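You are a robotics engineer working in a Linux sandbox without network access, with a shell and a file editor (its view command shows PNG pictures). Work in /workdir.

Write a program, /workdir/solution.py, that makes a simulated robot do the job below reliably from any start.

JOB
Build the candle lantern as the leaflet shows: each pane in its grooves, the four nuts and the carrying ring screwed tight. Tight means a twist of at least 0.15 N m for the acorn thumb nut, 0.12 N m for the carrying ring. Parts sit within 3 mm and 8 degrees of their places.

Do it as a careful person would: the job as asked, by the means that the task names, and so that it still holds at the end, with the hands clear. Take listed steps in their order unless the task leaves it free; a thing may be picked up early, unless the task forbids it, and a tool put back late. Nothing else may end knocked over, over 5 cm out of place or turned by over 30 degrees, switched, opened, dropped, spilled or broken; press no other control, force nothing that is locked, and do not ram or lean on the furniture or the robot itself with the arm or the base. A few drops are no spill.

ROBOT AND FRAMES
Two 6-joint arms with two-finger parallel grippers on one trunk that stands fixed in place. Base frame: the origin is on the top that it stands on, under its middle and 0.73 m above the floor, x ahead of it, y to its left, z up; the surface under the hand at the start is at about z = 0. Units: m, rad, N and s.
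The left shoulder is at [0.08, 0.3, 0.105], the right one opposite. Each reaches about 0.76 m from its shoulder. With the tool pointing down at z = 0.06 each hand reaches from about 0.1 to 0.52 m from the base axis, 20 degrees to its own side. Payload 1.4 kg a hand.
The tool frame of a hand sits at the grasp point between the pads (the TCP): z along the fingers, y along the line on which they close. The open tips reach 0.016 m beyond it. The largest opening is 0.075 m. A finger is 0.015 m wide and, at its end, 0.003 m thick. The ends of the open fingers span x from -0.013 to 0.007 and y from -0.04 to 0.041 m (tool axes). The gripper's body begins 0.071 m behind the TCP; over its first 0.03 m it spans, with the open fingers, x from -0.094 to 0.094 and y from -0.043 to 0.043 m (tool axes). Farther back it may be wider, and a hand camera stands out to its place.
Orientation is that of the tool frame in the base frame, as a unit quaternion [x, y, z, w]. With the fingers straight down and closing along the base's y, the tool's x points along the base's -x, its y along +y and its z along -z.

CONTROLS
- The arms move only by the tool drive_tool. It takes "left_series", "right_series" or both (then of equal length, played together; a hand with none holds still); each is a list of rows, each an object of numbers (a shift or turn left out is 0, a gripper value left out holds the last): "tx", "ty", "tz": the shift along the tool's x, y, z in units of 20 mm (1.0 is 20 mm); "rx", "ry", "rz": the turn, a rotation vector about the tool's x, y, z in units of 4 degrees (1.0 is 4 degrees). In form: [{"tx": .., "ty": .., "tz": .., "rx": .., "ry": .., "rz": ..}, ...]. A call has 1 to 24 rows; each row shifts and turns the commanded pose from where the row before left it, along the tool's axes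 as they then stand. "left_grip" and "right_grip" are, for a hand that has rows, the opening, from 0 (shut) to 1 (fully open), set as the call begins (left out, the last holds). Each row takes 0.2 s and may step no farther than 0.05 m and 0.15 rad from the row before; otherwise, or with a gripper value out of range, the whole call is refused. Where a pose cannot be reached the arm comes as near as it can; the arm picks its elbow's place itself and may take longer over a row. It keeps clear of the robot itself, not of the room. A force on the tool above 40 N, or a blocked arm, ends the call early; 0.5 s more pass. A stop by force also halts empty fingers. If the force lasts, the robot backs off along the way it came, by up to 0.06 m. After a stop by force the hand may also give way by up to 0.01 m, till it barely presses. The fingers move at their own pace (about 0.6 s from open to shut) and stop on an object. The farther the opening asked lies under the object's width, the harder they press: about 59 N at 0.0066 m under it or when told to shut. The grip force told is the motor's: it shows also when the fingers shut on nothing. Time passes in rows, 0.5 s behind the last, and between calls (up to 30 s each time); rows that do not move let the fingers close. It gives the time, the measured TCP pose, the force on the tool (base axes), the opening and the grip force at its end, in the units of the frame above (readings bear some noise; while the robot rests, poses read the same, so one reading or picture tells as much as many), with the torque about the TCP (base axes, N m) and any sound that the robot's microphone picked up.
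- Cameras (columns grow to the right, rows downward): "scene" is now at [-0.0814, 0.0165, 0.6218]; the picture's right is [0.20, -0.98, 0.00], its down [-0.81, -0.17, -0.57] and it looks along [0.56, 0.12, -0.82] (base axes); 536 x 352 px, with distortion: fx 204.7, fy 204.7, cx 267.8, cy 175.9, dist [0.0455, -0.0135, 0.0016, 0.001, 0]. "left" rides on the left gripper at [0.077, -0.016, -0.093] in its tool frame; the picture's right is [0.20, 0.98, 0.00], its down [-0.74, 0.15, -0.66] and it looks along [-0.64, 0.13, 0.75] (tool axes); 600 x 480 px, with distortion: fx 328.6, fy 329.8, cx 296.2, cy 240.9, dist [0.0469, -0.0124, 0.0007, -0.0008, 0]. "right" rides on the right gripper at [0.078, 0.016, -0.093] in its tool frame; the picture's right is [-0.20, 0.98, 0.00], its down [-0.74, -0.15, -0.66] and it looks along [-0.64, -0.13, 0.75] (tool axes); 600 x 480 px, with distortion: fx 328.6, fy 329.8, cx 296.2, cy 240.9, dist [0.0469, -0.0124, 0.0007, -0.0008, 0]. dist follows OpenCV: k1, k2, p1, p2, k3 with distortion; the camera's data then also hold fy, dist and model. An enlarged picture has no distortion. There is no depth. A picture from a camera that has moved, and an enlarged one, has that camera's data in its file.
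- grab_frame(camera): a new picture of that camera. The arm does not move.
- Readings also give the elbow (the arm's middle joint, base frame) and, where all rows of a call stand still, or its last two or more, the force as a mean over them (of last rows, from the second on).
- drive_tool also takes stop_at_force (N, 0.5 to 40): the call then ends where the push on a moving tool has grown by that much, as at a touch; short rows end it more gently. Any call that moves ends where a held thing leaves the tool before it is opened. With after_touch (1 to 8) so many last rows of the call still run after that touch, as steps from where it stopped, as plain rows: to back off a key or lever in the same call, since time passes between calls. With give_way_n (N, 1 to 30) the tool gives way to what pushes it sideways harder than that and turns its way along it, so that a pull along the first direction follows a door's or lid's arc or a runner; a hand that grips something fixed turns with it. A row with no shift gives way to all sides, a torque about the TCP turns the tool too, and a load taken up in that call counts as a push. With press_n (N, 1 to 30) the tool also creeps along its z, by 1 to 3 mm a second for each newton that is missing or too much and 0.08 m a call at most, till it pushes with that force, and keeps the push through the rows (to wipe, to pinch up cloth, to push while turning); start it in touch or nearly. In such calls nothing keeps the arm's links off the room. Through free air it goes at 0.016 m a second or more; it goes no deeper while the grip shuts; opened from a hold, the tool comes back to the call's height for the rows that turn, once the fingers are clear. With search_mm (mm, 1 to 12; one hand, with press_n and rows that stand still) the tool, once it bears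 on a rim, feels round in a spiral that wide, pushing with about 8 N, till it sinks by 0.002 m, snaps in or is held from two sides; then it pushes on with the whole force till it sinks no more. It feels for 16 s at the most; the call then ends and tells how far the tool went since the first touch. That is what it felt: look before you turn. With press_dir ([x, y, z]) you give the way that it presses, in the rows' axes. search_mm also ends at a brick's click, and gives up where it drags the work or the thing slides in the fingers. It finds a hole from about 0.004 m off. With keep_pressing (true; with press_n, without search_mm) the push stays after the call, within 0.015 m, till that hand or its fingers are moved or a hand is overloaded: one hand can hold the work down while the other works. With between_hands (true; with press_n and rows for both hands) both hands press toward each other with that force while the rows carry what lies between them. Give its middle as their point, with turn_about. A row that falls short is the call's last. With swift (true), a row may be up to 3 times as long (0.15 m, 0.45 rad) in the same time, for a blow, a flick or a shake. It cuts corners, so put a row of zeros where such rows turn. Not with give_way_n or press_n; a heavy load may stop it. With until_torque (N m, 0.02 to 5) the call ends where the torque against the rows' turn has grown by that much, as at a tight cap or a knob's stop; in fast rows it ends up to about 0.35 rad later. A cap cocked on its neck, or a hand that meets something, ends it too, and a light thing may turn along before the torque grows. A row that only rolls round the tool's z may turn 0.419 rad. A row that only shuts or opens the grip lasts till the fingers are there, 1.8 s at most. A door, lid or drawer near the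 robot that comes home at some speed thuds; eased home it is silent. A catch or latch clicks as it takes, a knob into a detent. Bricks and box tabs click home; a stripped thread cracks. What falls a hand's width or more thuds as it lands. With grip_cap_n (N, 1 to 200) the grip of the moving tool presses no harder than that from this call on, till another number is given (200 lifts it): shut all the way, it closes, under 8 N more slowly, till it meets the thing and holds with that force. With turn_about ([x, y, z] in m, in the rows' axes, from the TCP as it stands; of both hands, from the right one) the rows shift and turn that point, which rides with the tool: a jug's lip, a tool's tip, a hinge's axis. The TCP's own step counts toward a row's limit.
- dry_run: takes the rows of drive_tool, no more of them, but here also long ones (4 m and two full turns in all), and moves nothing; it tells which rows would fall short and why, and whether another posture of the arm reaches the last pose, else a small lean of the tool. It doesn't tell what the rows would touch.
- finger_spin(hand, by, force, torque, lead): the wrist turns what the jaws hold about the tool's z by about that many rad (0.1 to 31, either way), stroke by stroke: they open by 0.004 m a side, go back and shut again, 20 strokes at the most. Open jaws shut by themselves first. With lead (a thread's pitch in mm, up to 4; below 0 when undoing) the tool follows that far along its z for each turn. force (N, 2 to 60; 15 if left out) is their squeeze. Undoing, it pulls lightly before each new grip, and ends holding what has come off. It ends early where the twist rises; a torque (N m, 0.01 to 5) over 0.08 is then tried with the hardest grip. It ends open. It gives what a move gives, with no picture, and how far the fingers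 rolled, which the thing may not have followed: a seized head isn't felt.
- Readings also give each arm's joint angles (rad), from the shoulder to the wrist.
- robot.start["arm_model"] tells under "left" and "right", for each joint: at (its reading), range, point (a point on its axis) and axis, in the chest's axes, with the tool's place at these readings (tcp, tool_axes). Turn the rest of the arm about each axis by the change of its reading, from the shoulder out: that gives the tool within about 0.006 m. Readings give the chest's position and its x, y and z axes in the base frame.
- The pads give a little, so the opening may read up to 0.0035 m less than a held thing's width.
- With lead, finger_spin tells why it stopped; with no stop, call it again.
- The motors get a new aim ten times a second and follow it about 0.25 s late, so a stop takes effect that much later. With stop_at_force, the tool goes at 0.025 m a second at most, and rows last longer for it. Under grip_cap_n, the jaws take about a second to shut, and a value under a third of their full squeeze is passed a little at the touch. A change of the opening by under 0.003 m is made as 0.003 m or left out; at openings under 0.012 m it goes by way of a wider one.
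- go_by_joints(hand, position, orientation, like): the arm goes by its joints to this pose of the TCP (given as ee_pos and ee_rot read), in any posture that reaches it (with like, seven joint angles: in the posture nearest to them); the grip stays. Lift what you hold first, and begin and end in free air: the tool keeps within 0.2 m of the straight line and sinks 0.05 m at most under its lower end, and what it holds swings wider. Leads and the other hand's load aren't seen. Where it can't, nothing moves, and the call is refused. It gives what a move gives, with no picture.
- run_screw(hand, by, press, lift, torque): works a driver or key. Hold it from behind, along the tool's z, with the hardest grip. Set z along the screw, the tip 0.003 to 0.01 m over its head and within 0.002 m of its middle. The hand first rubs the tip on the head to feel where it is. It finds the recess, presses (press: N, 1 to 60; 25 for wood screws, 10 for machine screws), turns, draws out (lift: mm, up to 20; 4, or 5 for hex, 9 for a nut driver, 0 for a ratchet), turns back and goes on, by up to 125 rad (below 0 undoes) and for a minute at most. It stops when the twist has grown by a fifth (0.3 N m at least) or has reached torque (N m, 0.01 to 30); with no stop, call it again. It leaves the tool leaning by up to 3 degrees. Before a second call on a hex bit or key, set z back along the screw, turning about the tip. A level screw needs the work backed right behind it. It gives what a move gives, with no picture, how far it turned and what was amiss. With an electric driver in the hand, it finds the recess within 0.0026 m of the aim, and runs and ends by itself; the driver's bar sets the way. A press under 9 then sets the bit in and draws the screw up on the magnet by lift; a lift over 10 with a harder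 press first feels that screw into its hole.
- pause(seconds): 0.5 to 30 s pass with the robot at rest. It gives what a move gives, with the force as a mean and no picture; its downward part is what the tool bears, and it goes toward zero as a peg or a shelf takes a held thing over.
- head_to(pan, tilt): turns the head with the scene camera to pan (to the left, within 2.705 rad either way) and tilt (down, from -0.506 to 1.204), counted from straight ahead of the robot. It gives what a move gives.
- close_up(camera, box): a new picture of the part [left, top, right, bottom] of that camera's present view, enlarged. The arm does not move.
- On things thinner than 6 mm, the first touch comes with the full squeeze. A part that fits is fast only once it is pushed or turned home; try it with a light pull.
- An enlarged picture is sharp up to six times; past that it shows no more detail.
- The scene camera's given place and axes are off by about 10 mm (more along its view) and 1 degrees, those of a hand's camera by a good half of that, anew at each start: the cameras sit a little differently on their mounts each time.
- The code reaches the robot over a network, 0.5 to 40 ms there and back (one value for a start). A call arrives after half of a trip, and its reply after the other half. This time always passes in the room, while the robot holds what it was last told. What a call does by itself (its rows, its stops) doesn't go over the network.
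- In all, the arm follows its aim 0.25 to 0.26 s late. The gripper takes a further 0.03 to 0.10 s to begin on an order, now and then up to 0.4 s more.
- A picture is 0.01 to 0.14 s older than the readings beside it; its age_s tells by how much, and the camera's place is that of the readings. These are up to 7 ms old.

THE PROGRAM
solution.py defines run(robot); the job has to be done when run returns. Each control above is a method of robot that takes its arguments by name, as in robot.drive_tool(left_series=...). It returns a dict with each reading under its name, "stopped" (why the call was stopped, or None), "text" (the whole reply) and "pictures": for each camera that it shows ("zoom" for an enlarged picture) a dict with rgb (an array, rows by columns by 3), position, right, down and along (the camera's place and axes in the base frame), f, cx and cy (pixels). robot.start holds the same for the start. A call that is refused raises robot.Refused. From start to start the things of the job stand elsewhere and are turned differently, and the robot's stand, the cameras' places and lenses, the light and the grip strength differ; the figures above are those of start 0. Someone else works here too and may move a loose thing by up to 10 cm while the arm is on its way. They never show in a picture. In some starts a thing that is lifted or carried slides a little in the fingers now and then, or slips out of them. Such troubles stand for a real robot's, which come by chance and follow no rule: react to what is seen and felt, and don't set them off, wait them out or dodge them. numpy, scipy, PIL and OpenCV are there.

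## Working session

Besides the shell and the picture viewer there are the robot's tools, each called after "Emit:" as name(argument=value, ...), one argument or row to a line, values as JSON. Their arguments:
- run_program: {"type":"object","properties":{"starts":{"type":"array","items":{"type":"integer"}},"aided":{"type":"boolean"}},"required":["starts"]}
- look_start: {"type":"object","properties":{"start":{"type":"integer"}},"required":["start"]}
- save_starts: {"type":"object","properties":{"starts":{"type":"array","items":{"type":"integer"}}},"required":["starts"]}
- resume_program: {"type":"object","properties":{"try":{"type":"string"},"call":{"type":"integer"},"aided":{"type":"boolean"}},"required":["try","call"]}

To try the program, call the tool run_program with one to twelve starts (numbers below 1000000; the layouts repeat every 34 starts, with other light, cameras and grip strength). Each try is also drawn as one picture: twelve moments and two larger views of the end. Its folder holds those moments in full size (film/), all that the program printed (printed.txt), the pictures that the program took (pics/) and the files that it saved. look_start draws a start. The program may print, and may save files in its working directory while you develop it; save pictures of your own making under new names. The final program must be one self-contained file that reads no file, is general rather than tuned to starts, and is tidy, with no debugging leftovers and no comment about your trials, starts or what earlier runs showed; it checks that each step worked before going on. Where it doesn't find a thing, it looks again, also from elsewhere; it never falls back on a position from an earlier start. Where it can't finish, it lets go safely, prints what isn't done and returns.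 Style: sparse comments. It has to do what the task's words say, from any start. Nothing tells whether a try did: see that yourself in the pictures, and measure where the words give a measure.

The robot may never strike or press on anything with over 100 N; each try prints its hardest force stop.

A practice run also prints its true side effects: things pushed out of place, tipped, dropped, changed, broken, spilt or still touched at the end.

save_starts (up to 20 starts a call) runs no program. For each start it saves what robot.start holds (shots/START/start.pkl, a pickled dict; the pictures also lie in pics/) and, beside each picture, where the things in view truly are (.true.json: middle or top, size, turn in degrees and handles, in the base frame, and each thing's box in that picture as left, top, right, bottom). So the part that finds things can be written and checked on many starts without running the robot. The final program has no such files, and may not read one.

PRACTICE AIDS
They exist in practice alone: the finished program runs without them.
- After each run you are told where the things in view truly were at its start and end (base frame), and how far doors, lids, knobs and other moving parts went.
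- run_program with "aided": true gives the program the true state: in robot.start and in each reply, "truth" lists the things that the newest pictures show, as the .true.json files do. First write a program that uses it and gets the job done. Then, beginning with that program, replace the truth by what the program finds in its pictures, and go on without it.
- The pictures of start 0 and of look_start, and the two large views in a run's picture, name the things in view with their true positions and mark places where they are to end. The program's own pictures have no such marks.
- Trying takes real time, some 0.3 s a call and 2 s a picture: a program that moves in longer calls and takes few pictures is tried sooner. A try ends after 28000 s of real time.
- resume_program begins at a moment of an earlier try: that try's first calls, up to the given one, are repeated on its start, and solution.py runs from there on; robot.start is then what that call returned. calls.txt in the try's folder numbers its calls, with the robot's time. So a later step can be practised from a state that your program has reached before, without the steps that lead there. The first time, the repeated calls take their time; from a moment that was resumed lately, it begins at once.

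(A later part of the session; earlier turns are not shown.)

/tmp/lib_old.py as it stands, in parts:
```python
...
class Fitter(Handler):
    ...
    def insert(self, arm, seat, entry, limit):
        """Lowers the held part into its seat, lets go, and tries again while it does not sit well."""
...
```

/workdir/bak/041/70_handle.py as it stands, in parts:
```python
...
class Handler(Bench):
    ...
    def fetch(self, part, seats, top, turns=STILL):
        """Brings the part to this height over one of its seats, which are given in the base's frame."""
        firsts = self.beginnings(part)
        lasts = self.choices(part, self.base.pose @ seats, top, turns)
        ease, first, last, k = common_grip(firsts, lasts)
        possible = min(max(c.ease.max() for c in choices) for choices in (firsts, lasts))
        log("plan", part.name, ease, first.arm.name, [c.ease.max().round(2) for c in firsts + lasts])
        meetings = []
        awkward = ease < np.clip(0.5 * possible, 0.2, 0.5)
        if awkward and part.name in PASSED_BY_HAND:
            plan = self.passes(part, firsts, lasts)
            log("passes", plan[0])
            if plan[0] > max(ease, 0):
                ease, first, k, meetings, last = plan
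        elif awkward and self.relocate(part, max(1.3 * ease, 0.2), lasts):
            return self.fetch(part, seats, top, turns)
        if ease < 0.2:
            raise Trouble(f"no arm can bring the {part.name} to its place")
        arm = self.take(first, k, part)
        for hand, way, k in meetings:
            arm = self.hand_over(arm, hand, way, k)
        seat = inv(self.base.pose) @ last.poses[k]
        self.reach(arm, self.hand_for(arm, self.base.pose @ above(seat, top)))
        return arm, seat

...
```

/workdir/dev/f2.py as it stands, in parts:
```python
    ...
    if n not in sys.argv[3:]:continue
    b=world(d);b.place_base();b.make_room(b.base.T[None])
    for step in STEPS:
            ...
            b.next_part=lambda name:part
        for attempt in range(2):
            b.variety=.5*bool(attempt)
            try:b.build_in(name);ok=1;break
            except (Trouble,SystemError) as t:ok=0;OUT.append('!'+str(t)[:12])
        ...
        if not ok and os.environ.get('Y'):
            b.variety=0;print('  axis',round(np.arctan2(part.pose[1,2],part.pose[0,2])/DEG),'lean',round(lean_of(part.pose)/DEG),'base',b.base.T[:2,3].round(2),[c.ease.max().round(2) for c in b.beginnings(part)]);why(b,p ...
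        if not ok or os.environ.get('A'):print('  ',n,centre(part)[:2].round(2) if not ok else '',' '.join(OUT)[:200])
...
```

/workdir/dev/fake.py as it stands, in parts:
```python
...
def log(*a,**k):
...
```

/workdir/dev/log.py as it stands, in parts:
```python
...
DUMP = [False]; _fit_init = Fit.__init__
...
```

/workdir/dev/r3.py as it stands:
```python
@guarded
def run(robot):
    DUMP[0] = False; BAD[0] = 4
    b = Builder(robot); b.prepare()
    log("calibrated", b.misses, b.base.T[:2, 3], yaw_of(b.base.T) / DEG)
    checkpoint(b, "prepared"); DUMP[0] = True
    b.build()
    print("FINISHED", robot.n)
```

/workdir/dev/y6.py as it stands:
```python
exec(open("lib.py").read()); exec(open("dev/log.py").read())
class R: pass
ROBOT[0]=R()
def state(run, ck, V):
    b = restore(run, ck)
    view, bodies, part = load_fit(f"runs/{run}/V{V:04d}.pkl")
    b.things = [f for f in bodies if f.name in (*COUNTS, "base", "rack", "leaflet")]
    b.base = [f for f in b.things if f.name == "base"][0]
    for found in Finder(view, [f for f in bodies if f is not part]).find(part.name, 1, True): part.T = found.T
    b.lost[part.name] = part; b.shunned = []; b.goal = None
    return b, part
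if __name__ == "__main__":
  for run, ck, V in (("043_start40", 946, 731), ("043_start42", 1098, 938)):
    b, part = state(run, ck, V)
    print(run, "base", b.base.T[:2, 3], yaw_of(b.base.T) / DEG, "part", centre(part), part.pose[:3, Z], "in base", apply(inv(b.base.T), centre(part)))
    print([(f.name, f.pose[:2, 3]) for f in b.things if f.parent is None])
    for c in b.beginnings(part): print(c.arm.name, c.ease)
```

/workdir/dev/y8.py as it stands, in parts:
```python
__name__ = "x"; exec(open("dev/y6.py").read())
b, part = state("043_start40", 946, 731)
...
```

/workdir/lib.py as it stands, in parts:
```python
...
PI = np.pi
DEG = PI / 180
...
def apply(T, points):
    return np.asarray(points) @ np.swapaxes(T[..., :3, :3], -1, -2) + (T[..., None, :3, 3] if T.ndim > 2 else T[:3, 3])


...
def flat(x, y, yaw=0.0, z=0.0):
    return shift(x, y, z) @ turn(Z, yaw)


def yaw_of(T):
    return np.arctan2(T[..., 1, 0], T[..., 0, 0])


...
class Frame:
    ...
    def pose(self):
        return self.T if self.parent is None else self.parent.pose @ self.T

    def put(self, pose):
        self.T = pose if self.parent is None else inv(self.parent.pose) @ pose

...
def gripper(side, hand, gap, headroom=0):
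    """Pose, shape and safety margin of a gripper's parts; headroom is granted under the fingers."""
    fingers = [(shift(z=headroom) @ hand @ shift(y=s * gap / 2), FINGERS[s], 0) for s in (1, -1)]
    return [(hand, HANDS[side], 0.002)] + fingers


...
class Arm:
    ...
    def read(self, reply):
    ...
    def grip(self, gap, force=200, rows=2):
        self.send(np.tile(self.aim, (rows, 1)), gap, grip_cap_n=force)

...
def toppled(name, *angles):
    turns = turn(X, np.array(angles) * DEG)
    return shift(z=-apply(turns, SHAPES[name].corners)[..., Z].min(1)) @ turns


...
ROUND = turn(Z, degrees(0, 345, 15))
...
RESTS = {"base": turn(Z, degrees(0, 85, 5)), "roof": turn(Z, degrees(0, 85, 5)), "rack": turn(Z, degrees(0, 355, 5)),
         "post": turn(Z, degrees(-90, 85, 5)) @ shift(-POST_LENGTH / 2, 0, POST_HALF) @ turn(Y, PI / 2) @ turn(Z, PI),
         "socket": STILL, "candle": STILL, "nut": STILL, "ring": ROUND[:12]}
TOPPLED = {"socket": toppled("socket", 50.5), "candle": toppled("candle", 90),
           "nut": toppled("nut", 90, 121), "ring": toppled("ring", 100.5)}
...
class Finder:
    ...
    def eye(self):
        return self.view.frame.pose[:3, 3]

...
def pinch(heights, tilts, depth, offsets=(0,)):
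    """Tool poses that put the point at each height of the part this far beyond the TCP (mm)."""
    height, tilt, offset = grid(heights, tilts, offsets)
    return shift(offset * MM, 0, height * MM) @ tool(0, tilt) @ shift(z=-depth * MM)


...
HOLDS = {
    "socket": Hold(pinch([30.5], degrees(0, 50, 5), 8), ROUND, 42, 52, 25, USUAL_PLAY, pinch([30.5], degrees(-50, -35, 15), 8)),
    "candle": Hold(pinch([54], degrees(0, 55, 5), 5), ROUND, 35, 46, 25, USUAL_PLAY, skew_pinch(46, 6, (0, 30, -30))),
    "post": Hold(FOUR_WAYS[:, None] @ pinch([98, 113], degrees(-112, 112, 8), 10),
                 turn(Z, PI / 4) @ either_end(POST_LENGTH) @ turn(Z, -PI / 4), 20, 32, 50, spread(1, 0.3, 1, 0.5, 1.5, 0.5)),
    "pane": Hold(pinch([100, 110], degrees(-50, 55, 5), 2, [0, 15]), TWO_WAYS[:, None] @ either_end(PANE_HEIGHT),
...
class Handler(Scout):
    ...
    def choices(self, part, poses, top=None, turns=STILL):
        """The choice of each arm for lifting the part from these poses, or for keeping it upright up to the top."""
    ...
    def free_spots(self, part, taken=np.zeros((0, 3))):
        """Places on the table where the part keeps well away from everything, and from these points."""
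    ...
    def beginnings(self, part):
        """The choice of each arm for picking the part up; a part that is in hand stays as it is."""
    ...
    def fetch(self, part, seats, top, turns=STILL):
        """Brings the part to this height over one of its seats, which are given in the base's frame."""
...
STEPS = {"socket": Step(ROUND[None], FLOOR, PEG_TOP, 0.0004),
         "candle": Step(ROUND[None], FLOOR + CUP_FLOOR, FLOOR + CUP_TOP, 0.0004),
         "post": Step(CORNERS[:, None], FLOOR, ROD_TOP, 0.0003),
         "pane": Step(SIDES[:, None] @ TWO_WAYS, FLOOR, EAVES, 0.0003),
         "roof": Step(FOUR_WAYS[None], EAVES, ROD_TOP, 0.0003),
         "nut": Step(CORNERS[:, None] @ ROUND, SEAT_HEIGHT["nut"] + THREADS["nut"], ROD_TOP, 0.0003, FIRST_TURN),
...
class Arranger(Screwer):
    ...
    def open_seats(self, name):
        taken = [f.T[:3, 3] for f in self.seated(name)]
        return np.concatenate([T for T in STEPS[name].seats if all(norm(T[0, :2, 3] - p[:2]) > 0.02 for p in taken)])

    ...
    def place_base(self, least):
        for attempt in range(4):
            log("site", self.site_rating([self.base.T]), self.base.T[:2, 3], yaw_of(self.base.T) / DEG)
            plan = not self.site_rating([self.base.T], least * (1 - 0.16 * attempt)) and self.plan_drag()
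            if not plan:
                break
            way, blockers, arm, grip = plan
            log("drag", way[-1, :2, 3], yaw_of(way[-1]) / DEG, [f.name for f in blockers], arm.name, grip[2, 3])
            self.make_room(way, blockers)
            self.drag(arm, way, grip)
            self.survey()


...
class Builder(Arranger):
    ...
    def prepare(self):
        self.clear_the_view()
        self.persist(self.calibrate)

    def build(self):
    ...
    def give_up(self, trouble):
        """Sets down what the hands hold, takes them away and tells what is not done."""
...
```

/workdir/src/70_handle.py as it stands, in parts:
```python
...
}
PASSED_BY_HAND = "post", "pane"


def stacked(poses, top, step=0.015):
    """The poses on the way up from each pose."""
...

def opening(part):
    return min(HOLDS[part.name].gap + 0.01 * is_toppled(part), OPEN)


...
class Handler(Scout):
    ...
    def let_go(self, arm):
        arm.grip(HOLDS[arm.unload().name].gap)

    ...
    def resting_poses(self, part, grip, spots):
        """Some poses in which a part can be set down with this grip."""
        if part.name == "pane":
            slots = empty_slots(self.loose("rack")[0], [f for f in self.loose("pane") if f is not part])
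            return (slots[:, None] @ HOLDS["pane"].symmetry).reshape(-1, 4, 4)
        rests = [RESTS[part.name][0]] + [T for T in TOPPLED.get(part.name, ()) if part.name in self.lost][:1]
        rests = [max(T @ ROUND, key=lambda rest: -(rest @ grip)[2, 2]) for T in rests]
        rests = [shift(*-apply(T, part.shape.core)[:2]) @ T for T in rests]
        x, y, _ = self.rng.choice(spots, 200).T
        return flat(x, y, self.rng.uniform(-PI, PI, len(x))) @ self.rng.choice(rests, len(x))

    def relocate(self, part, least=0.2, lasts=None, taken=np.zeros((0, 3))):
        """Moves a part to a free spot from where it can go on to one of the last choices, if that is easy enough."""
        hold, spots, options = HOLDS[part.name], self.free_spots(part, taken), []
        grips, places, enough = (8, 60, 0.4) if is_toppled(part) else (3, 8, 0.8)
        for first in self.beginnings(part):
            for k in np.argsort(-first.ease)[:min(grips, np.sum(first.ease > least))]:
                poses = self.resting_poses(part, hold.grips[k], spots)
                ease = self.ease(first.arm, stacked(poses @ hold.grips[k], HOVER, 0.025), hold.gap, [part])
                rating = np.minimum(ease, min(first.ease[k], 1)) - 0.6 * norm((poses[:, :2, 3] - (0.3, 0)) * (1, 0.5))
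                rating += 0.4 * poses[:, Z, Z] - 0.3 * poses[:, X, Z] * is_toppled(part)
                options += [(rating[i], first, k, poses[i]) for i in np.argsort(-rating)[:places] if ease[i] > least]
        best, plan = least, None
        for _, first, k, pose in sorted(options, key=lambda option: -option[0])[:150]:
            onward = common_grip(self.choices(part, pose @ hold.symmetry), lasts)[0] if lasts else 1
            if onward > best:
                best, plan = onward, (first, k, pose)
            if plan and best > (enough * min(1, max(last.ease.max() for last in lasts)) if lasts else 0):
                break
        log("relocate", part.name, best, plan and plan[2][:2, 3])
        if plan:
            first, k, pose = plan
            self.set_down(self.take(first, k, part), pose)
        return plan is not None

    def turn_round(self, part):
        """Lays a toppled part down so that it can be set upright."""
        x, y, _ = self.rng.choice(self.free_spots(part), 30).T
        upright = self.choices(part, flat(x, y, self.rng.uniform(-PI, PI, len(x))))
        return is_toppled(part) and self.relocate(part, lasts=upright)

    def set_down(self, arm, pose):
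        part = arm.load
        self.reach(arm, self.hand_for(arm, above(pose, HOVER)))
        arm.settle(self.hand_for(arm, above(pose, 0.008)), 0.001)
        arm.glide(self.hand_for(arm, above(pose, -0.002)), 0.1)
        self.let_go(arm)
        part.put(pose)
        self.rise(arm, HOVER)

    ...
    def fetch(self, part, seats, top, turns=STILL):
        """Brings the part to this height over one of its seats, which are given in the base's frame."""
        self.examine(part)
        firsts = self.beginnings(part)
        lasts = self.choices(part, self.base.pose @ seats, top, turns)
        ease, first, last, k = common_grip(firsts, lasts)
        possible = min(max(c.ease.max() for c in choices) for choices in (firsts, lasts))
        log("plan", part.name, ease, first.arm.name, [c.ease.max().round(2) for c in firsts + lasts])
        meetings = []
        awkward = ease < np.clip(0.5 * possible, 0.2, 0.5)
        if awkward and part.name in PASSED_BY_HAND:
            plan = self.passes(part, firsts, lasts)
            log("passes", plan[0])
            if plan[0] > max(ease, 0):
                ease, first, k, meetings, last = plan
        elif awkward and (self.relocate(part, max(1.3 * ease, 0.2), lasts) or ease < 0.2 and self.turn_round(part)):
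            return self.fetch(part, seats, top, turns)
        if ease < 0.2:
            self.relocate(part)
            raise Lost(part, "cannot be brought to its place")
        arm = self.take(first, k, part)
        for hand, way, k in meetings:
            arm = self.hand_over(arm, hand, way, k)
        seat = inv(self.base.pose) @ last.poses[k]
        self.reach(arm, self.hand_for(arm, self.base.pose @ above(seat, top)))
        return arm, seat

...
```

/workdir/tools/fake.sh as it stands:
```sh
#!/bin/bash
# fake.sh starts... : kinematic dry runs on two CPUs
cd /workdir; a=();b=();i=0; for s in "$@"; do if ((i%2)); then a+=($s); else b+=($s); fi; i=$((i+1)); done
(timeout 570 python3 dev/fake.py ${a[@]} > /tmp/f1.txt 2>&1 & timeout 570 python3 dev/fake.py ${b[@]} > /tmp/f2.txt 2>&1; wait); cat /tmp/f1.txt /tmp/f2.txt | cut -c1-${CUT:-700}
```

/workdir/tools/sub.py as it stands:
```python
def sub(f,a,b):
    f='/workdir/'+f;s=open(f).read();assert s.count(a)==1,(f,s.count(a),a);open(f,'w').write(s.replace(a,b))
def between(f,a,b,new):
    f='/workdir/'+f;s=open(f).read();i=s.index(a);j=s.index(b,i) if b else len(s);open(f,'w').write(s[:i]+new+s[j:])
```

```bash
cd /workdir && cat > dev/y9.py <<'EOF'
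__name__ = "x"; exec(open("dev/y6.py").read())
say = lambda *a, **k: print(*a)
class Done(Exception): pass
for args in (("043_start40", 946, 731), ("043_start42", 1098, 938)):
  for seed in range(2):
    b, part = state(*args); b.rng = np.random.default_rng(seed)
    b.examine = lambda p: None
    def take(first, k, part):
        print("  take", first.arm.name, k); first.arm.load = part; return first.arm
    def set_down(arm, pose): arm.load = None; part.put(pose); print("  down", pose[:3, 3], pose[:3, Z])
    def reach(*a): raise Done
    b.take, b.set_down, b.reach, b.hand_for = take, set_down, reach, lambda *a: None
    for attempt in range(5):
        t = time.time()
        try: b.fetch(part, b.open_seats("nut"), STEPS["nut"].top, STEPS["nut"].turns)
        except Done: print(args[0], "OK", attempt, time.time() - t); break
        except Trouble as e: print("  T", e, time.time() - t)
    for a in b.arms: a.load = None
EOF
timeout 550 python3 dev/y9.py 2>&1 | cut -c1-200
```

```text
[6 c946 1s cpu2] plan nut 0.0 left [0.0, 0.5, 0.12, 0.9]
[7 c946 10s cpu10] relocate nut 0.2 None
[8 c946 20s cpu21] relocate nut 0.2 None
[9 c946 21s cpu21] relocate nut 1 [0.26 0.09]
  take right 12
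  down [0.26 0.09 0.01] [-1.   -0.09  0.  ]
  T the nut cannot be brought to its place 20.20739245414734
[10 c946 21s cpu22] plan nut 0.0 left [0.71, 0.7, 0.12, 0.9]
[11 c946 36s cpu36] relocate nut 0.2 None
[12 c946 51s cpu51] relocate nut 0.2 None
[13 c946 51s cpu51] relocate nut 1 [0.26 0.15]
  take left 10
  down [0.26 0.15 0.01] [-0.92 -0.4   0.  ]
  T the nut cannot be brought to its place 30.257858753204346
[14 c946 52s cpu52] plan nut 0.0 left [0.74, 0.5, 0.12, 0.9]
[15 c946 67s cpu67] relocate nut 0.2 None
[16 c946 83s cpu83] relocate nut 0.2 None
[17 c946 84s cpu84] relocate nut 1 [0.29 0.41]
  take left 10
  down [0.29 0.41 0.01] [-0.83  0.56  0.  ]
  T the nut cannot be brought to its place 32.7281813621521
[18 c946 84s cpu84] plan nut 0.0 left [0.74, 0.0, 0.12, 0.9]
[19 c946 95s cpu95] relocate nut 0.2 None
[20 c946 106s cpu105] relocate nut 0.2 None
[21 c946 106s cpu106] relocate nut 1 [0.36 0.2 ]
  take left 10
  down [0.36 0.2  0.01] [-0.72 -0.7   0.  ]
  T the nut cannot be brought to its place 22.05644178390503
[22 c946 106s cpu106] plan nut 0.0 left [0.74, 0.48, 0.12, 0.9]
[23 c946 119s cpu118] relocate nut 0.2 None
[24 c946 133s cpu132] relocate nut 0.2 None
[25 c946 134s cpu133] relocate nut 1 [0.38 0.23]
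  take left 10
  down [0.38 0.23 0.01] [-0.59 -0.81  0.  ]
  T the nut cannot be brought to its place 27.509029388427734
[31 c946 134s cpu134] plan nut 0.0 left [0.0, 0.5, 0.12, 0.9]
[32 c946 140s cpu140] relocate nut 0.2 None
[33 c946 147s cpu147] relocate nut 0.2 None
[34 c946 148s cpu147] relocate nut 1 [0.29 0.06]
  take right 13
  down [0.29 0.06 0.01] [-0.92  0.39  0.  ]
  T the nut cannot be brought to its place 13.721707820892334
[35 c946 148s cpu147] plan nut 0.0 left [0.5, 0.71, 0.12, 0.9]
[36 c946 165s cpu164] relocate nut 0.2 None
[37 c946 181s cpu180] relocate nut 0.2 None
[38 c946 182s cpu181] relocate nut 1 [0.29 0.06]
  take right 10
  down [0.29 0.06 0.01] [-1.    0.06  0.  ]
  T the nut cannot be brought to its place 34.319403886795044
[39 c946 182s cpu181] plan nut 0.0 left [0.5, 0.72, 0.12, 0.9]
[40 c946 197s cpu196] relocate nut 0.2 None
[41 c946 211s cpu210] relocate nut 0.2 None
[42 c946 212s cpu211] relocate nut 1 [ 0.41 -0.02]
  take right 10
  down [ 0.41 -0.02  0.01] [-0.89  0.46  0.  ]
  T the nut cannot be brought to its place 29.553345680236816
[43 c946 212s cpu211] plan nut 0.0 left [0.5, 0.73, 0.12, 0.9]
[44 c946 228s cpu227] relocate nut 0.2 None
[45 c946 246s cpu244] relocate nut 0.2 None
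[46 c946 247s cpu245] relocate nut 1 [0.39 0.06]
  take right 10
  down [0.39 0.06 0.01] [-0.91  0.41  0.  ]
  T the nut cannot be brought to its place 35.186065673828125
[47 c946 247s cpu246] plan nut 0.0 left [0.5, 0.73, 0.12, 0.9]
[48 c946 264s cpu262] relocate nut 0.2 None
[49 c946 279s cpu277] relocate nut 0.2 None
[50 c946 280s cpu278] relocate nut 1 [0.34 0.11]
  take right 15
  down [0.34 0.11 0.01] [-1.    0.08  0.  ]
  T the nut cannot be brought to its place 32.70146727561951
[56 c1098 281s cpu279] plan nut 0.0 left [0.0, 0.42, 0.75, 1.0]
[57 c1098 283s cpu281] relocate nut 1.05 [0.35 0.09]
  take right 44
  down [0.35 0.09 0.  ] [0. 0. 1.]
[58 c1098 283s cpu281] plan nut 1.05 right [1.14, 1.11, 0.75, 1.0]
  take right 5
043_start42 OK 0 3.2156167030334473
[64 c1098 285s cpu283] plan nut 0.0 left [0.0, 0.42, 0.75, 1.0]
[65 c1098 286s cpu284] relocate nut 1.05 [0.27 0.14]
  take right 43
  down [0.27 0.14 0.  ] [0. 0. 1.]
[66 c1098 287s cpu285] plan nut 1.05 right [1.18, 1.11, 0.75, 1.0]
  take right 5
043_start42 OK 0 3.0107059478759766
```

```bash
cd /workdir && cat > dev/y10.py <<'EOF'
__name__ = "x"; exec(open("dev/y6.py").read())
b, part = state("043_start40", 946, 731)
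hold = HOLDS["nut"]
print(np.round(np.arccos(-hold.grips[:, 2, 2]) / DEG).astype(int)); print(hold.grips[:, Z, X])
lasts = b.choices(part, b.base.pose @ b.open_seats("nut"), STEPS["nut"].top, STEPS["nut"].turns)
for c in lasts: print("seat", c.arm.name, c.ease)
x, y, _ = b.rng.choice(b.free_spots(part), 30).T
upright = b.choices(part, flat(x, y, b.rng.uniform(-PI, PI, len(x))))
for c in upright: print("upright", c.arm.name, c.ease)
part.put(flat(.26, .09, -PI/2) @ TOPPLED["nut"][0]); print(part.pose)
for c in b.beginnings(part): print("lying", c.arm.name, c.ease)
part.put(flat(.26, .09, PI/2) @ TOPPLED["nut"][0]); print(part.pose)
for c in b.beginnings(part): print("lying", c.arm.name, c.ease)
EOF
python3 dev/y10.py; grep -n "HANDS\|FINGERS" -A3 src/20_shapes.py | head -40
```

```text
[  0   5  10  15  20  25  30  35  40  45  50  58  74  90 115  58  74  90 115  64  77  90 110  64  77  90 110  64  77  90 110  64  77  90 110  90  90  90  90  90  90  90  90  20  25  36  48  20  25  36  48]
[-0.   -0.09 -0.17 -0.26 -0.34 -0.42 -0.5  -0.57 -0.64 -0.71 -0.77 -0.85 -0.96 -1.   -0.91  0.85  0.96  1.    0.91 -0.69 -0.79 -0.82 -0.74  0.69  0.79  0.82  0.74 -0.69 -0.79 -0.82 -0.74  0.69  0.79  0.82  0.74 -0.
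 -0.   -0.   -0.    0.    0.    0.    0.   -0.   -0.24 -0.47 -0.66 -0.   -0.24 -0.47 -0.66]
seat left [0.   0.   0.   0.   0.   0.   0.   0.   0.12 0.03 0.   0.   0.   0.   0.   0.   0.   0.   0.   0.   0.   0.   0.   0.   0.   0.   0.   0.   0.   0.   0.   0.   0.   0.   0.   0.   0.   0.   0.   0.   0.   0.   0.
 0.   0.   0.   0.   0.   0.   0.   0.  ]
seat right [ 0.    0.    0.    0.46  0.74  0.9   0.72  0.47  0.36  0.08  0.    0.    0.    0.    0.    0.    0.    0.    0.    0.    0.    0.    0.    0.    0.    0.    0.    0.    0.    0.    0.    0.    0.    0.    0.    0.
  0.    0.    0.    0.    0.    0.    0.    0.    0.    0.    0.    0.    0.   -0.   -0.  ]
upright left [1.17 1.15 1.13 1.11 1.1  1.09 1.09 1.09 1.11 0.88 0.   0.   0.   0.   0.   0.   0.   0.   0.   0.   0.   0.   0.   0.   0.   0.   0.   0.   0.   0.   0.   0.   0.   0.   0.   0.   0.   0.   0.   0.   0.   0.   0.
 0.41 0.4  0.4  0.   0.41 0.4  0.4  0.4 ]
upright right [1.18 1.15 1.13 1.11 1.09 1.09 1.09 1.09 1.1  0.88 0.   0.   0.   0.   0.   0.   0.   0.   0.   0.   0.   0.   0.   0.   0.   0.   0.   0.   0.   0.   0.   0.   0.   0.   0.   0.   0.   0.   0.   0.   0.   0.   0.
 0.41 0.4  0.4  0.4  0.41 0.4  0.4  0.  ]
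[[ 0.    0.   -1.    0.26]
 [-1.    0.   -0.    0.09]
 [ 0.    1.    0.    0.01]
 [ 0.    0.    0.    1.  ]]
lying left [0.   0.   0.   0.   0.   0.   0.   0.   0.   0.   0.56 0.4  0.   0.   0.   0.49 0.5  0.51 0.43 0.   0.   0.   0.   0.41 0.41 0.42 0.4  0.4  0.41 0.42 0.37 0.41 0.41 0.42 0.37 0.24 0.   0.   0.28 0.28 0.15 0.   0.29
 0.   0.   0.   0.   0.   0.   0.   0.  ]
lying right [0.   0.   0.   0.   0.   0.   0.   0.   0.   0.   0.72 0.49 0.48 0.45 0.   0.49 0.5  0.47 0.42 0.37 0.38 0.39 0.41 0.41 0.41 0.39 0.   0.   0.   0.   0.   0.37 0.38 0.41 0.4  0.35 0.35 0.35 0.35 0.35 0.35 0.35 0.34
 0.   0.   0.   0.   0.   0.   0.   0.  ]
[[ 0.   -0.    1.    0.26]
 [ 1.    0.   -0.    0.09]
 [ 0.    1.    0.    0.01]
 [ 0.    0.    0.    1.  ]]
lying left [0.   0.   0.   0.   0.   0.   0.   0.   0.   0.   0.   0.23 0.47 0.51 0.5  0.   0.   0.   0.   0.   0.37 0.42 0.41 0.35 0.39 0.37 0.37 0.38 0.41 0.42 0.37 0.   0.   0.   0.   0.35 0.35 0.35 0.35 0.35 0.35 0.35 0.35
 0.   0.   0.   0.   0.   0.   0.   0.  ]
lying right [0.   0.   0.   0.   0.   0.   0.   0.   0.   0.   0.   0.   0.45 0.48 0.5  0.   0.   0.31 0.47 0.4  0.4  0.39 0.37 0.   0.   0.   0.   0.   0.   0.38 0.41 0.39 0.39 0.38 0.37 0.   0.   0.   0.   0.   0.   0.   0.
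 0.   0.   0.   0.   0.   0.   0.   0.  ]
226:FINGERS = {side: finger_shape(side) for side in (1, -1)}
227:HANDS = {side: hand_shape(side) for side in (1, -1)}
228-ARM_LINKS = {1: plain((-32, 32, -38, 38, -32, 298)),
229-             2: plain((-90, -30, -36, 36, -20, 277), (-60, 34, -48, 48, -34, 34)),
230-             3: plain((-35, 35, -40, 40, -35, 40), (-90, 40, -35, 35, 40, 108))}
```

```bash
cd /workdir && grep -n '"nut"' src/20_shapes.py; sed -n 205,227p src/20_shapes.py; cat > dev/y11.py <<'EOF'
__name__ = "x"; exec(open("dev/y6.py").read())
for h in (14, 15, 16, 17):
  for depth in (7, 9.5, 11):
    out = []
    for tilt in (44, 46, 48, 50, 52):
        g = pinch([h], [tilt * DEG], depth)[0]
        r = []
        for rest in (np.eye(4), TOPPLED["nut"][0]):
            T = max(rest @ ROUND, key=lambda rest: -(rest @ g)[2, 2]) @ g
            r.append([round(1000 * (apply(P, s.corners)[:, 2].min() - m)) for P, s, m in gripper(1, T, 0.04, 0.008)][:2])
        out.append(r)
    print(h, depth, out)
EOF
python3 dev/y11.py
```

```text
14:SEAT_HEIGHT = {"nut": EAVES + ROOF_PLATE, "ring": EAVES + ROOF_CAP}
245:    "nut": Shape(0.0012).lathe([(0, 0), (9.1, 0), (9.1, 5), (11.03, 7.6), (11.03, 19.3), (6.3, 26), (2.5, 28.6),


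def plain(*boxes):
    s = Shape()
    for box in boxes:
        s.box(*(np.array(box).reshape(3, 2) * MM), DARK, outline=False)
    return s


def strut(s, a, b, half):
    corners = [np.add(end, d) for end in (a, b) for d in itertools.product((-half, half), repeat=3)]
    return s.solid(corners, DARK, outline=False)


def hand_shape(side):
    s = plain((-94, 7, -43, 43, -90, -71), (-94, -70, -20, 20, -110, -90))
    s.lathe([(30, -196), (30, -90)], DARK, shift(-0.044), outline=False)
    camera = 0.083, -0.017 * side, -0.104
    return strut(strut(s, camera, camera, 0.016), (-0.02, 0, -0.118), (0.07, -0.015 * side, -0.108), 0.005)


FINGERS = {side: finger_shape(side) for side in (1, -1)}
HANDS = {side: hand_shape(side) for side in (1, -1)}
14 7 [[[12, 12], [-4, -3]], [[7, 12], [0, 1]], [[2, 12], [4, 5]], [[-3, 13], [8, 8]], [[-8, 13], [13, 8]]]
14 9.5 [[[13, 14], [-3, -1]], [[9, 14], [2, 3]], [[4, 14], [6, 7]], [[-1, 14], [10, 10]], [[-6, 14], [15, 10]]]
14 11 [[[14, 15], [-2, 0]], [[10, 15], [3, 4]], [[5, 15], [7, 8]], [[0, 15], [11, 11]], [[-5, 15], [16, 12]]]
15 7 [[[13, 13], [-4, -3]], [[8, 13], [0, 1]], [[3, 13], [4, 5]], [[-2, 14], [8, 8]], [[-7, 14], [13, 8]]]
15 9.5 [[[14, 15], [-3, -1]], [[10, 15], [2, 3]], [[5, 15], [6, 7]], [[0, 15], [10, 10]], [[-5, 15], [15, 10]]]
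15 11 [[[15, 16], [-2, 0]], [[11, 16], [3, 4]], [[6, 16], [7, 8]], [[1, 16], [11, 11]], [[-4, 16], [16, 12]]]
16 7 [[[14, 14], [-4, -3]], [[9, 14], [0, 1]], [[4, 14], [4, 5]], [[-1, 15], [8, 8]], [[-6, 15], [13, 8]]]
16 9.5 [[[15, 16], [-3, -1]], [[11, 16], [2, 3]], [[6, 16], [6, 7]], [[1, 16], [10, 10]], [[-4, 16], [15, 10]]]
16 11 [[[16, 17], [-2, 0]], [[12, 17], [3, 4]], [[7, 17], [7, 8]], [[2, 17], [11, 11]], [[-3, 17], [16, 12]]]
17 7 [[[15, 15], [-4, -3]], [[10, 15], [0, 1]], [[5, 15], [4, 5]], [[0, 16], [8, 8]], [[-5, 16], [13, 8]]]
17 9.5 [[[16, 17], [-3, -1]], [[12, 17], [2, 3]], [[7, 17], [6, 7]], [[2, 17], [10, 10]], [[-3, 17], [15, 10]]]
17 11 [[[17, 18], [-2, 0]], [[13, 18], [3, 4]], [[8, 18], [7, 8]], [[3, 18], [11, 11]], [[-2, 18], [16, 12]]]
```

```bash
cd /workdir && cat > /tmp/e3.py <<'EOF'
import sys; sys.path.insert(0, "/workdir/tools")
from sub import sub, between
H = "src/70_handle.py"
between(H, "    def turn_round(self, part):", "    def set_down(", "")
sub(H, "        elif awkward and (self.relocate(part, max(1.3 * ease, 0.2), lasts) or ease < 0.2 and self.turn_round(part)):", "        elif awkward and self.relocate(part, max(1.3 * ease, 0.2), lasts):")
sub(H, '''        rests = [RESTS[part.name][0]] + [T for T in TOPPLED.get(part.name, ()) if part.name in self.lost][:1]
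''', '''        rests = [TIPPED_NUT if part.name == "nut" and -grip[Z, Z] < np.cos(47 * DEG) else RESTS[part.name][0]]
        rests += [T for T in TOPPLED.get(part.name, ()) if part.name in self.lost][:1]
''')
sub(H, '''PASSED_BY_HAND = "post", "pane"
''', '''PASSED_BY_HAND = "post", "pane"
# A nut in a flat grip is set down on the rim of its foot, from where it rights itself.
TIPPED_NUT = toppled("nut", 16)[0]
''')
sub(H, '''def opening(part):''', '''def righted(pose):
    return flat(*pose[:2, 3], yaw_of(pose)) if np.isclose(pose[Z, Z], TIPPED_NUT[Z, Z]) else pose


def opening(part):''')
sub(H, "self.choices(part, pose @ hold.symmetry), lasts)[0]", "self.choices(part, righted(pose) @ hold.symmetry), lasts)[0]")
sub(H, '''        self.let_go(arm)
        part.put(pose)
''', '''        self.let_go(arm)
        part.put(righted(pose))
''')
sub("dev/f2.py", "for attempt in range(2):\n            b.variety=.5*bool(attempt)\n", "for attempt in range(4):\n")
sub("dev/f2.py", "b.variety=0;", "")
sub("dev/f2.py", "b.place_base()", "b.place_base(.5)")
sub("dev/y9.py", "part.put(pose)", "part.put(righted(pose))")
EOF
python3 /tmp/e3.py; ./build.sh dev/log.py dev/r3.py; grep -n "place_base\|variety" dev/fake.py; timeout 550 python3 dev/y9.py 2>&1 | cut -c1-200
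```

```text
[6 c946 1s cpu1] plan nut 0.0 left [0.0, 0.5, 0.12, 0.9]
[7 c946 9s cpu10] relocate nut 0.2 None
[8 c946 10s cpu10] relocate nut 1 [0.24 0.11]
  take right 13
  down [0.24 0.11 0.01] [-0.98  0.21  0.  ]
  T the nut cannot be brought to its place 8.759638786315918
[9 c946 10s cpu10] plan nut 0.0 left [0.51, 0.48, 0.12, 0.9]
[10 c946 12s cpu12] relocate nut 0.945 [0.38 0.04]
  take left 15
  down [0.38 0.04 0.  ] [-0.13 -0.24  0.96]
[11 c946 12s cpu13] plan nut 1.051 right [1.12, 1.1, 0.12, 1.02]
  take right 5
043_start40 OK 1 2.7512290477752686
[17 c946 13s cpu13] plan nut 0.0 left [0.0, 0.5, 0.12, 0.9]
[18 c946 20s cpu20] relocate nut 0.2 None
[19 c946 20s cpu21] relocate nut 1 [0.26 0.06]
  take right 12
  down [0.26 0.06 0.01] [-0.93  0.36  0.  ]
  T the nut cannot be brought to its place 7.686413288116455
[20 c946 21s cpu21] plan nut 0.0 left [0.49, 0.71, 0.12, 0.9]
[21 c946 22s cpu22] relocate nut 0.758 [0.25 0.21]
  take right 10
  down [0.25 0.21 0.  ] [-0.08  0.26  0.96]
[22 c946 22s cpu23] plan nut 0.808 right [1.18, 1.1, 0.12, 1.02]
  take right 7
043_start40 OK 1 1.9702033996582031
[28 c1098 24s cpu25] plan nut 0.0 left [0.0, 0.42, 0.75, 1.0]
[29 c1098 26s cpu26] relocate nut 1.05 [0.35 0.09]
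  take right 44
  down [0.35 0.09 0.  ] [0. 0. 1.]
[30 c1098 26s cpu27] plan nut 1.05 right [1.14, 1.11, 0.75, 1.0]
  take right 5
043_start42 OK 0 3.405292272567749
[36 c1098 28s cpu28] plan nut 0.0 left [0.0, 0.42, 0.75, 1.0]
[37 c1098 30s cpu30] relocate nut 1.05 [0.27 0.14]
  take right 43
  down [0.27 0.14 0.  ] [0. 0. 1.]
[38 c1098 30s cpu31] plan nut 1.05 right [1.18, 1.11, 0.75, 1.0]
  take right 5
043_start42 OK 0 3.2083845138549805
```

```bash
cd /workdir && sed -i 's/b.place_base()/b.place_base(.5)/' dev/fake.py; grep -n "place_base\|\.build()" dev/fake.py; W=1 CUT=300 tools/fake.sh 0 3 5 9 13 17
```

```text
88:    try:b.build()
3 site0.48 (drag 39,0) site0.82 soR0.8 caL1.1 site0.82 poL0.0>1.0 poL0.0>0.6 poL0.0>0.4 poL0.0>0.8 paR0.8 paR0.8 paR0.4 paL0.0>0.8 <hand_over.reach.travel L2-left hand+4 L1-finger+3 L2-finger-9> roL1.1 nuR1.1 s140     return Trouble, ValueError, self.robot.Refused
                                ^^^^^^^^^^^^^^^^^^
AttributeError: 'Robot' object has no attribute 'Refused'
 sim 78317s cpu 98s
17 site0.00 (drag 76,41) (mv post 1.0) site0.74 soL0.3 (mv socket 0.8) soR0.8 caR1.1 site0.74 poL0.8 poL0.0>1.0 poL0.0>0.9 poL0.0>0.7 paR1.1 paR0.9 paL0.0>0.8 paL0.0>0.7 roL1.1 nuR1.1 s135     return Trouble, ValueError, self.robot.Refused
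                                ^^^^^^^^^^^^^^^^^^
AttributeError: 'Robot' object has no attribute 'Refused'
 sim 64806s cpu 97s
9 site0.76 soR0.5 caR1.1 site0.76 (mv ring 0.8) poL0.0>0.7 poR0.8 poR0.3>0.8 poL0.0>0.6 paR1.1 paR0.9 paR0.8 paR0.4 roL1.1 nuR1.1 s140     return Trouble, ValueError, self.robot.Refused
                                ^^^^^^^^^^^^^^^^^^
AttributeError: 'Robot' object has no attribute 'Refused'
 sim 72496s cpu 98s
5 site0.65 soR0.8 caR1.1 site0.65 poL0.0>0.9 poL0.1>0.7 poL0.0>0.6 poL0.0>0.7 <hand_over.glide.follow f-post+6 h-right hand-12> <reach.park.travel f-post+1 h-right hand-6> paR1.1 paR1.1 paL0.0>1.0 paL0.0>0.9 roL1.1 nuR1.1 s140     return Trouble, ValueError, self.robot.Refused
                                ^^^^^^^^^^^^^^^^^^
AttributeError: 'Robot' object has no attribute 'Refused'
 sim 84298s cpu 98s
0 site0.00 (drag 43,-30) (mv nut 1.0) (mv nut 1.0) (mv ring 1.0) site0.83 soL0.8 caL1.1 site0.83 poL0.3>1.0 poL0.0>0.7 poL0.0>0.4 poL0.0>0.4 paL1.1 paL1.1 paR0.8 paR1.0 roL1.1 nuR1.1 s135     return Trouble, ValueError, self.robot.Refused
                                ^^^^^^^^^^^^^^^^^^
AttributeError: 'Robot' object has no attribute 'Refused'
 sim 61924s cpu 97s
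13 site0.00 (drag 12,7) (mv ring 0.4) site0.64 soR0.6 caR1.1 site0.64 (mv ring 0.4) poR0.9 poL0.2>0.5 poL0.0>0.6 poL0.0>0.8 paR1.1 paR0.8 paR0.3>0.8 paL0.0>0.6 roR1.1 nuR1.1 s140     return Trouble, ValueError, self.robot.Refused
                                ^^^^^^^^^^^^^^^^^^
AttributeError: 'Robot' object has no attribute 'Refused'
 sim 68215s cpu 97s
```

```bash
cd /workdir && (timeout 560 sh -c 'python3 dev/f2.py nut 4 0 5; python3 dev/f2.py candle 3 3 9' > /tmp/g1.txt 2>&1 & timeout 560 sh -c 'python3 dev/f2.py ring 4 0 5;  python3 dev/f2.py socket 3 3 9' > /tmp/g2.txt 2>&1; wait); cat /tmp/g1.txt /tmp/g2.txt | cut -c1-250
```

```text
5 nut [1, 1, 1, 1]
0 nut [1, 1, 1, 1]
3 candle [1, 1, 1]
9 candle [1, 1, 1]
   5 [ 0.12 -0.15] riL0.0 (mv ring 0.2) (mv ring 0.2) !the ring can riL0.0 (mv ring 0.2) (mv ring 0.2) !the ring can riL0.0 (mv ring 0.2) (mv ring 0.2) !the ring can riL0.0 (mv ring 0.2) (mv ring 0.2) !the ring can
   5 [ 0.12 -0.15] riL0.0 (mv ring 0.2) (mv ring 0.2) !the ring can riL0.0 (mv ring 0.2) (mv ring 0.2) !the ring can riL0.0 (mv ring 0.2) (mv ring 0.2) !the ring can riL0.0 (mv ring 0.2) (mv ring 0.2) !the ring can
   5 [ 0.12 -0.15] riL0.0 (mv ring 0.2) (mv ring 0.2) !the ring can riL0.0 (mv ring 0.2) (mv ring 0.2) !the ring can riL0.0 (mv ring 0.2) (mv ring 0.2) !the ring can riL0.0 (mv ring 0.2) (mv ring 0.2) !the ring can
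   5 [ 0.12 -0.15] riL0.0 (mv ring 0.2) (mv ring 0.2) !the ring can riL0.0 (mv ring 0.2) (mv ring 0.2) !the ring can riL0.0 (mv ring 0.2) (mv ring 0.2) !the ring can riL0.0 (mv ring 0.2) (mv ring 0.2) !the ring can
5 ring [0, 0, 0, 0]
0 ring [1, 1, 1, 1]
3 socket [1, 1, 1]
9 socket [1, 1, 1]
```

```bash
cd /workdir && grep -n "until_torque" dev/fake.py; cat > dev/r5.py <<'EOF'
@guarded
def run(robot):
    DUMP[0] = False; BAD[0] = 99
    b = Builder(robot)
    try:
        b.prepare()
        log("calibrated", b.misses, b.base.T[:2, 3], yaw_of(b.base.T) / DEG)
        DUMP[0] = True
        b.build()
        print("FINISHED", robot.n)
    except b.troubles as trouble:
        b.give_up(trouble)
EOF
sed -n 1,95p dev/fake.py | cut -c1-220
```

```text
"""Kinematic dry run of the whole program with perfect sight."""
from lay import *
import lib,time,sys,os,traceback
VERB=os.environ.get('V');OUT=[]
def log(*a,**k):
    if a[0]=='TROUBLE' and sum('!!' in o for o in OUT)>1:raise SystemError(a[1])
    if VERB and a[0] not in('settle','miss','peck','stroke','slot','gripped','at grip'):print(*[round(float(x),2) if isinstance(x,(float,np.floating)) else x for x in a])
    if a[0]=='plan':OUT.append('%s%s%.1f'%(a[1][:2],a[3][0].upper(),a[2]))
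    if a[0]=='passes':OUT[-1]+='>%.1f'%a[1]
    if a[0]=='relocate':OUT.append('(mv %s %.1f)'%(a[1],a[2]))
    if a[0]=='drag':OUT.append('(drag %d,%d)'%(1000*norm(a[1]-B[0].base.T[:2,3]),wrap(a[2]*DEG-yaw_of(B[0].base.T))/DEG))
    if a[0]=='site':OUT.append('site%.2f'%a[1])
    if a[0]=='strokes':OUT.append('s%d'%a[3])
    if a[0]=='TROUBLE':OUT.append('!!'+str(a[1]))
lib.log=log;lib.mmdeg=lambda x:np.r_[x[:3]*1000,x[3:]/DEG];B=[None]
class Robot:
    def __init__(s,n):s.start=pickle.load(open(f'/workdir/shots/{n}/start.pkl','rb'));s.t=0;s.turned={}
def send(arm,path,gap=None,**o):
    b=B[0];b.robot.t+=.5+.2*len(path);arm.aim=np.array(path[-1]);arm.update(arm.aim)
    if slack(arm.side,np.array(path)).min()<-.02:OUT.append('!!slack%.2f'%slack(arm.side,np.array(path)).min())
    if len(path)>1 and norm(path[0]-path[-1])>1e-6:
        P=cloud_of(b.other(arm).bodies+[b.mast]);c=arm.clearance(np.array(path),P).min()
        near=apply(arm.hand.pose,[0,0,.005]);P=cloud_of([f for f in b.things if f is not arm.load]);fr=arm.frames(np.array(path))
        c2=min(HANDS[arm.side].nearest(fr[-1],P).min(),*[sh.nearest(fr[k],P).min() for k,sh in ARM_LINKS.items()])
        st=[f.name for f in traceback.extract_stack()]
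        if (c<-.001 or c2<.002) and 'drag' not in st:OUT.append('<%s %s>'%('.'.join(st[-5:-2]),limits(b,arm,np.array(path),arm.gap,[],0,True)))
    if gap is not None:
        if gap==0:
            p=apply(arm.hand.pose,[0,0,.005]);f=min(b.things,key=lambda f:norm(cloud_of([f])-p).min()-.02*(f.name in('ring','nut','socket','candle')))
            gap=.0055 if f.name=='base' else float(np.min(HOLDS[f.name].width)) if f.name in HOLDS else 0
        arm.squeeze=10*(gap<=arm.gap);arm.gap=gap
        for finger,side in zip(arm.fingers,(1,-1)):finger.T=shift(y=side*gap/2)
Arm.send=send
_sw=Strokes.swing
def swing(s,angle,pace,press=0,**o):
    if o and s.turned>2*PI*1.8:s.turned=2*PI*6;return 'stop'
    return _sw(s,angle,pace,press,**o)
Strokes.swing=swing
def inspect(b,arm,doubt,limit):
    if not b.watching and limit<.0005:b.watching=b.watch(b.other(arm),arm.load.pose[:3,3],np.cross([0,0,1],unit(arm.hand.pose[:3,1])))
    return True
def grooves(b,post):
    m=apply(post.pose,post.shape.core);b.watch(b.left if m[Y]>0 else b.right,m,post.pose[:3,Z],.7);post.T=post.T@FOUR_WAYS[b.rng.integers(4)];post.shape=SHAPES['grooved post']
Builder.locate=lambda *a:None;Builder.inspect=inspect;Builder.sits=lambda *a:True;Builder.find_grooves=grooves
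Builder.survey=lambda b:[b.park(a) for a in b.arms]
def limits(b,arm,q,gap,ignore,headroom=.008,other=False):
    frames=arm.frames(q);R={}
    for name,points in [(f.name,cloud_of([f])) for f in b.things+[b.mast]+b.other(arm).bodies*other if f not in ignore and f is not arm.load]+[('fence',apply(a.pedestal.pose,FENCE.cloud)) for a in b.arms]:
        for k,shape in ARM_LINKS.items():
            if name!='fence':R['L%d-'%k+name]=min(R.get('L%d-'%k+name,1),((shape.nearest(frames[k],points)-.008)*FAR/(FAR-.008)).min())
        for n,(T,shape,m) in zip('hff',gripper(arm.side,frames[-1],gap,headroom)):R[n+'-'+name]=min(R.get(n+'-'+name,1),(shape.nearest(T,points)-m).min())
    for n,(T,shape,m) in zip('hff',gripper(arm.side,frames[-1],gap,headroom)):
        c=apply(T,shape.corners);R[n+'-table']=c[...,2].min()-m;R[n+'-self']=ARM_LINKS[1].distance(apply(inv(frames[1]),c)).min()
    return ' '.join('%s%+d'%(k,round(v*1000)) for k,v in R.items() if v<.007)
def why(b,part,poses,top=HOVER,turns=STILL):
    W=tool_ways(part.name,poses,top,turns);W=W[HOLDS[part.name].allows(W,part.name in b.lost)]
    for arm in b.arms:
        q=arm.joints(W);c=comfort(arm.side,q);e=b.ease(arm,W,HOLDS[part.name].gap,[part]);ks=np.flatnonzero(c>.2);ks=ks[np.argsort(-e[ks])]
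        print('   ',arm.name,len(ks),*['| e%.2f c%.2f t%d h%d %s'%(e[k],c[k],np.arccos(-W[k,0,2,2])/DEG,np.arctan2(W[k,0,1,2],W[k,0,0,2])/DEG,limits(b,arm,q[k],HOLDS[part.name].gap,[part])) for k in ks[np.unique(np.int32
_f=Builder.fetch
def fetch(b,part,seats,top,turns=STILL):
    try:return _f(b,part,seats,top,turns)
    except Trouble as t:
        if os.environ.get('W') and 'no arm' in str(t):
            print(t,'part',part.pose[:2,3].round(2),round(yaw_of(part.pose)/DEG),'base',b.base.T[:2,3].round(2),round(yaw_of(b.base.T)/DEG),'seat',(b.base.pose@seats[0])[:2,3].round(2))
            why(b,part,part.pose@HOLDS[part.name].symmetry);why(b,part,b.base.pose@seats,top,turns);raise SystemError
        raise
Builder.fetch=fetch
_r=Bench.route
def route(b,arm,goal,gap):
    p=_r(b,arm,goal,gap)
    if p is None and os.environ.get('W'):print('NO ROUTE',OUT[-1],arm.name,arm.q.round(2),goal.round(2),limits(b,arm,arm.q[None],gap,[],0,True),'/',limits(b,arm,goal[None],gap,[],0,True),arm.frames(goal)[-1][:3,2:].T.rou
    return p
Bench.route=route
def world(d,spin=0):
    v,th,D=load(d);b=B[0]=Builder(Robot(d.split('start')[-1]))
    for a in b.arms:a.update(b.parking(a));a.aim=a.q
    b.base=[t for t in th if t.name=='base'][0];F=Finder(v,[])
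    th=[t for t in th if t.name not in('ring','pane')];F.known+=th
    b.things=th+F.find_leaflet()+F.find_rack(SLOTS,[])+F.find('ring',1);b.base.T=b.base.T@turn(Z,spin*DEG);OUT.clear()
    return b
if __name__=='__main__':
  for d in PANOS:
    n=d.split('start')[-1]
    if n not in sys.argv[1:]:continue
    b=world(d,float(os.environ.get('SPIN',0)));t0=time.process_time();before=draw(b.things,n)
    import signal;signal.signal(signal.SIGALRM,lambda *a:1/0);signal.alarm(int(os.environ.get('T',100)))
    try:b.build()
    except SystemError:pass
    except Exception:OUT.append(traceback.format_exc()[-int(os.environ.get('TB',160)):])
    print(n,' '.join(OUT),'sim %ds cpu %ds'%(b.robot.t,time.process_time()-t0),flush=True)
```

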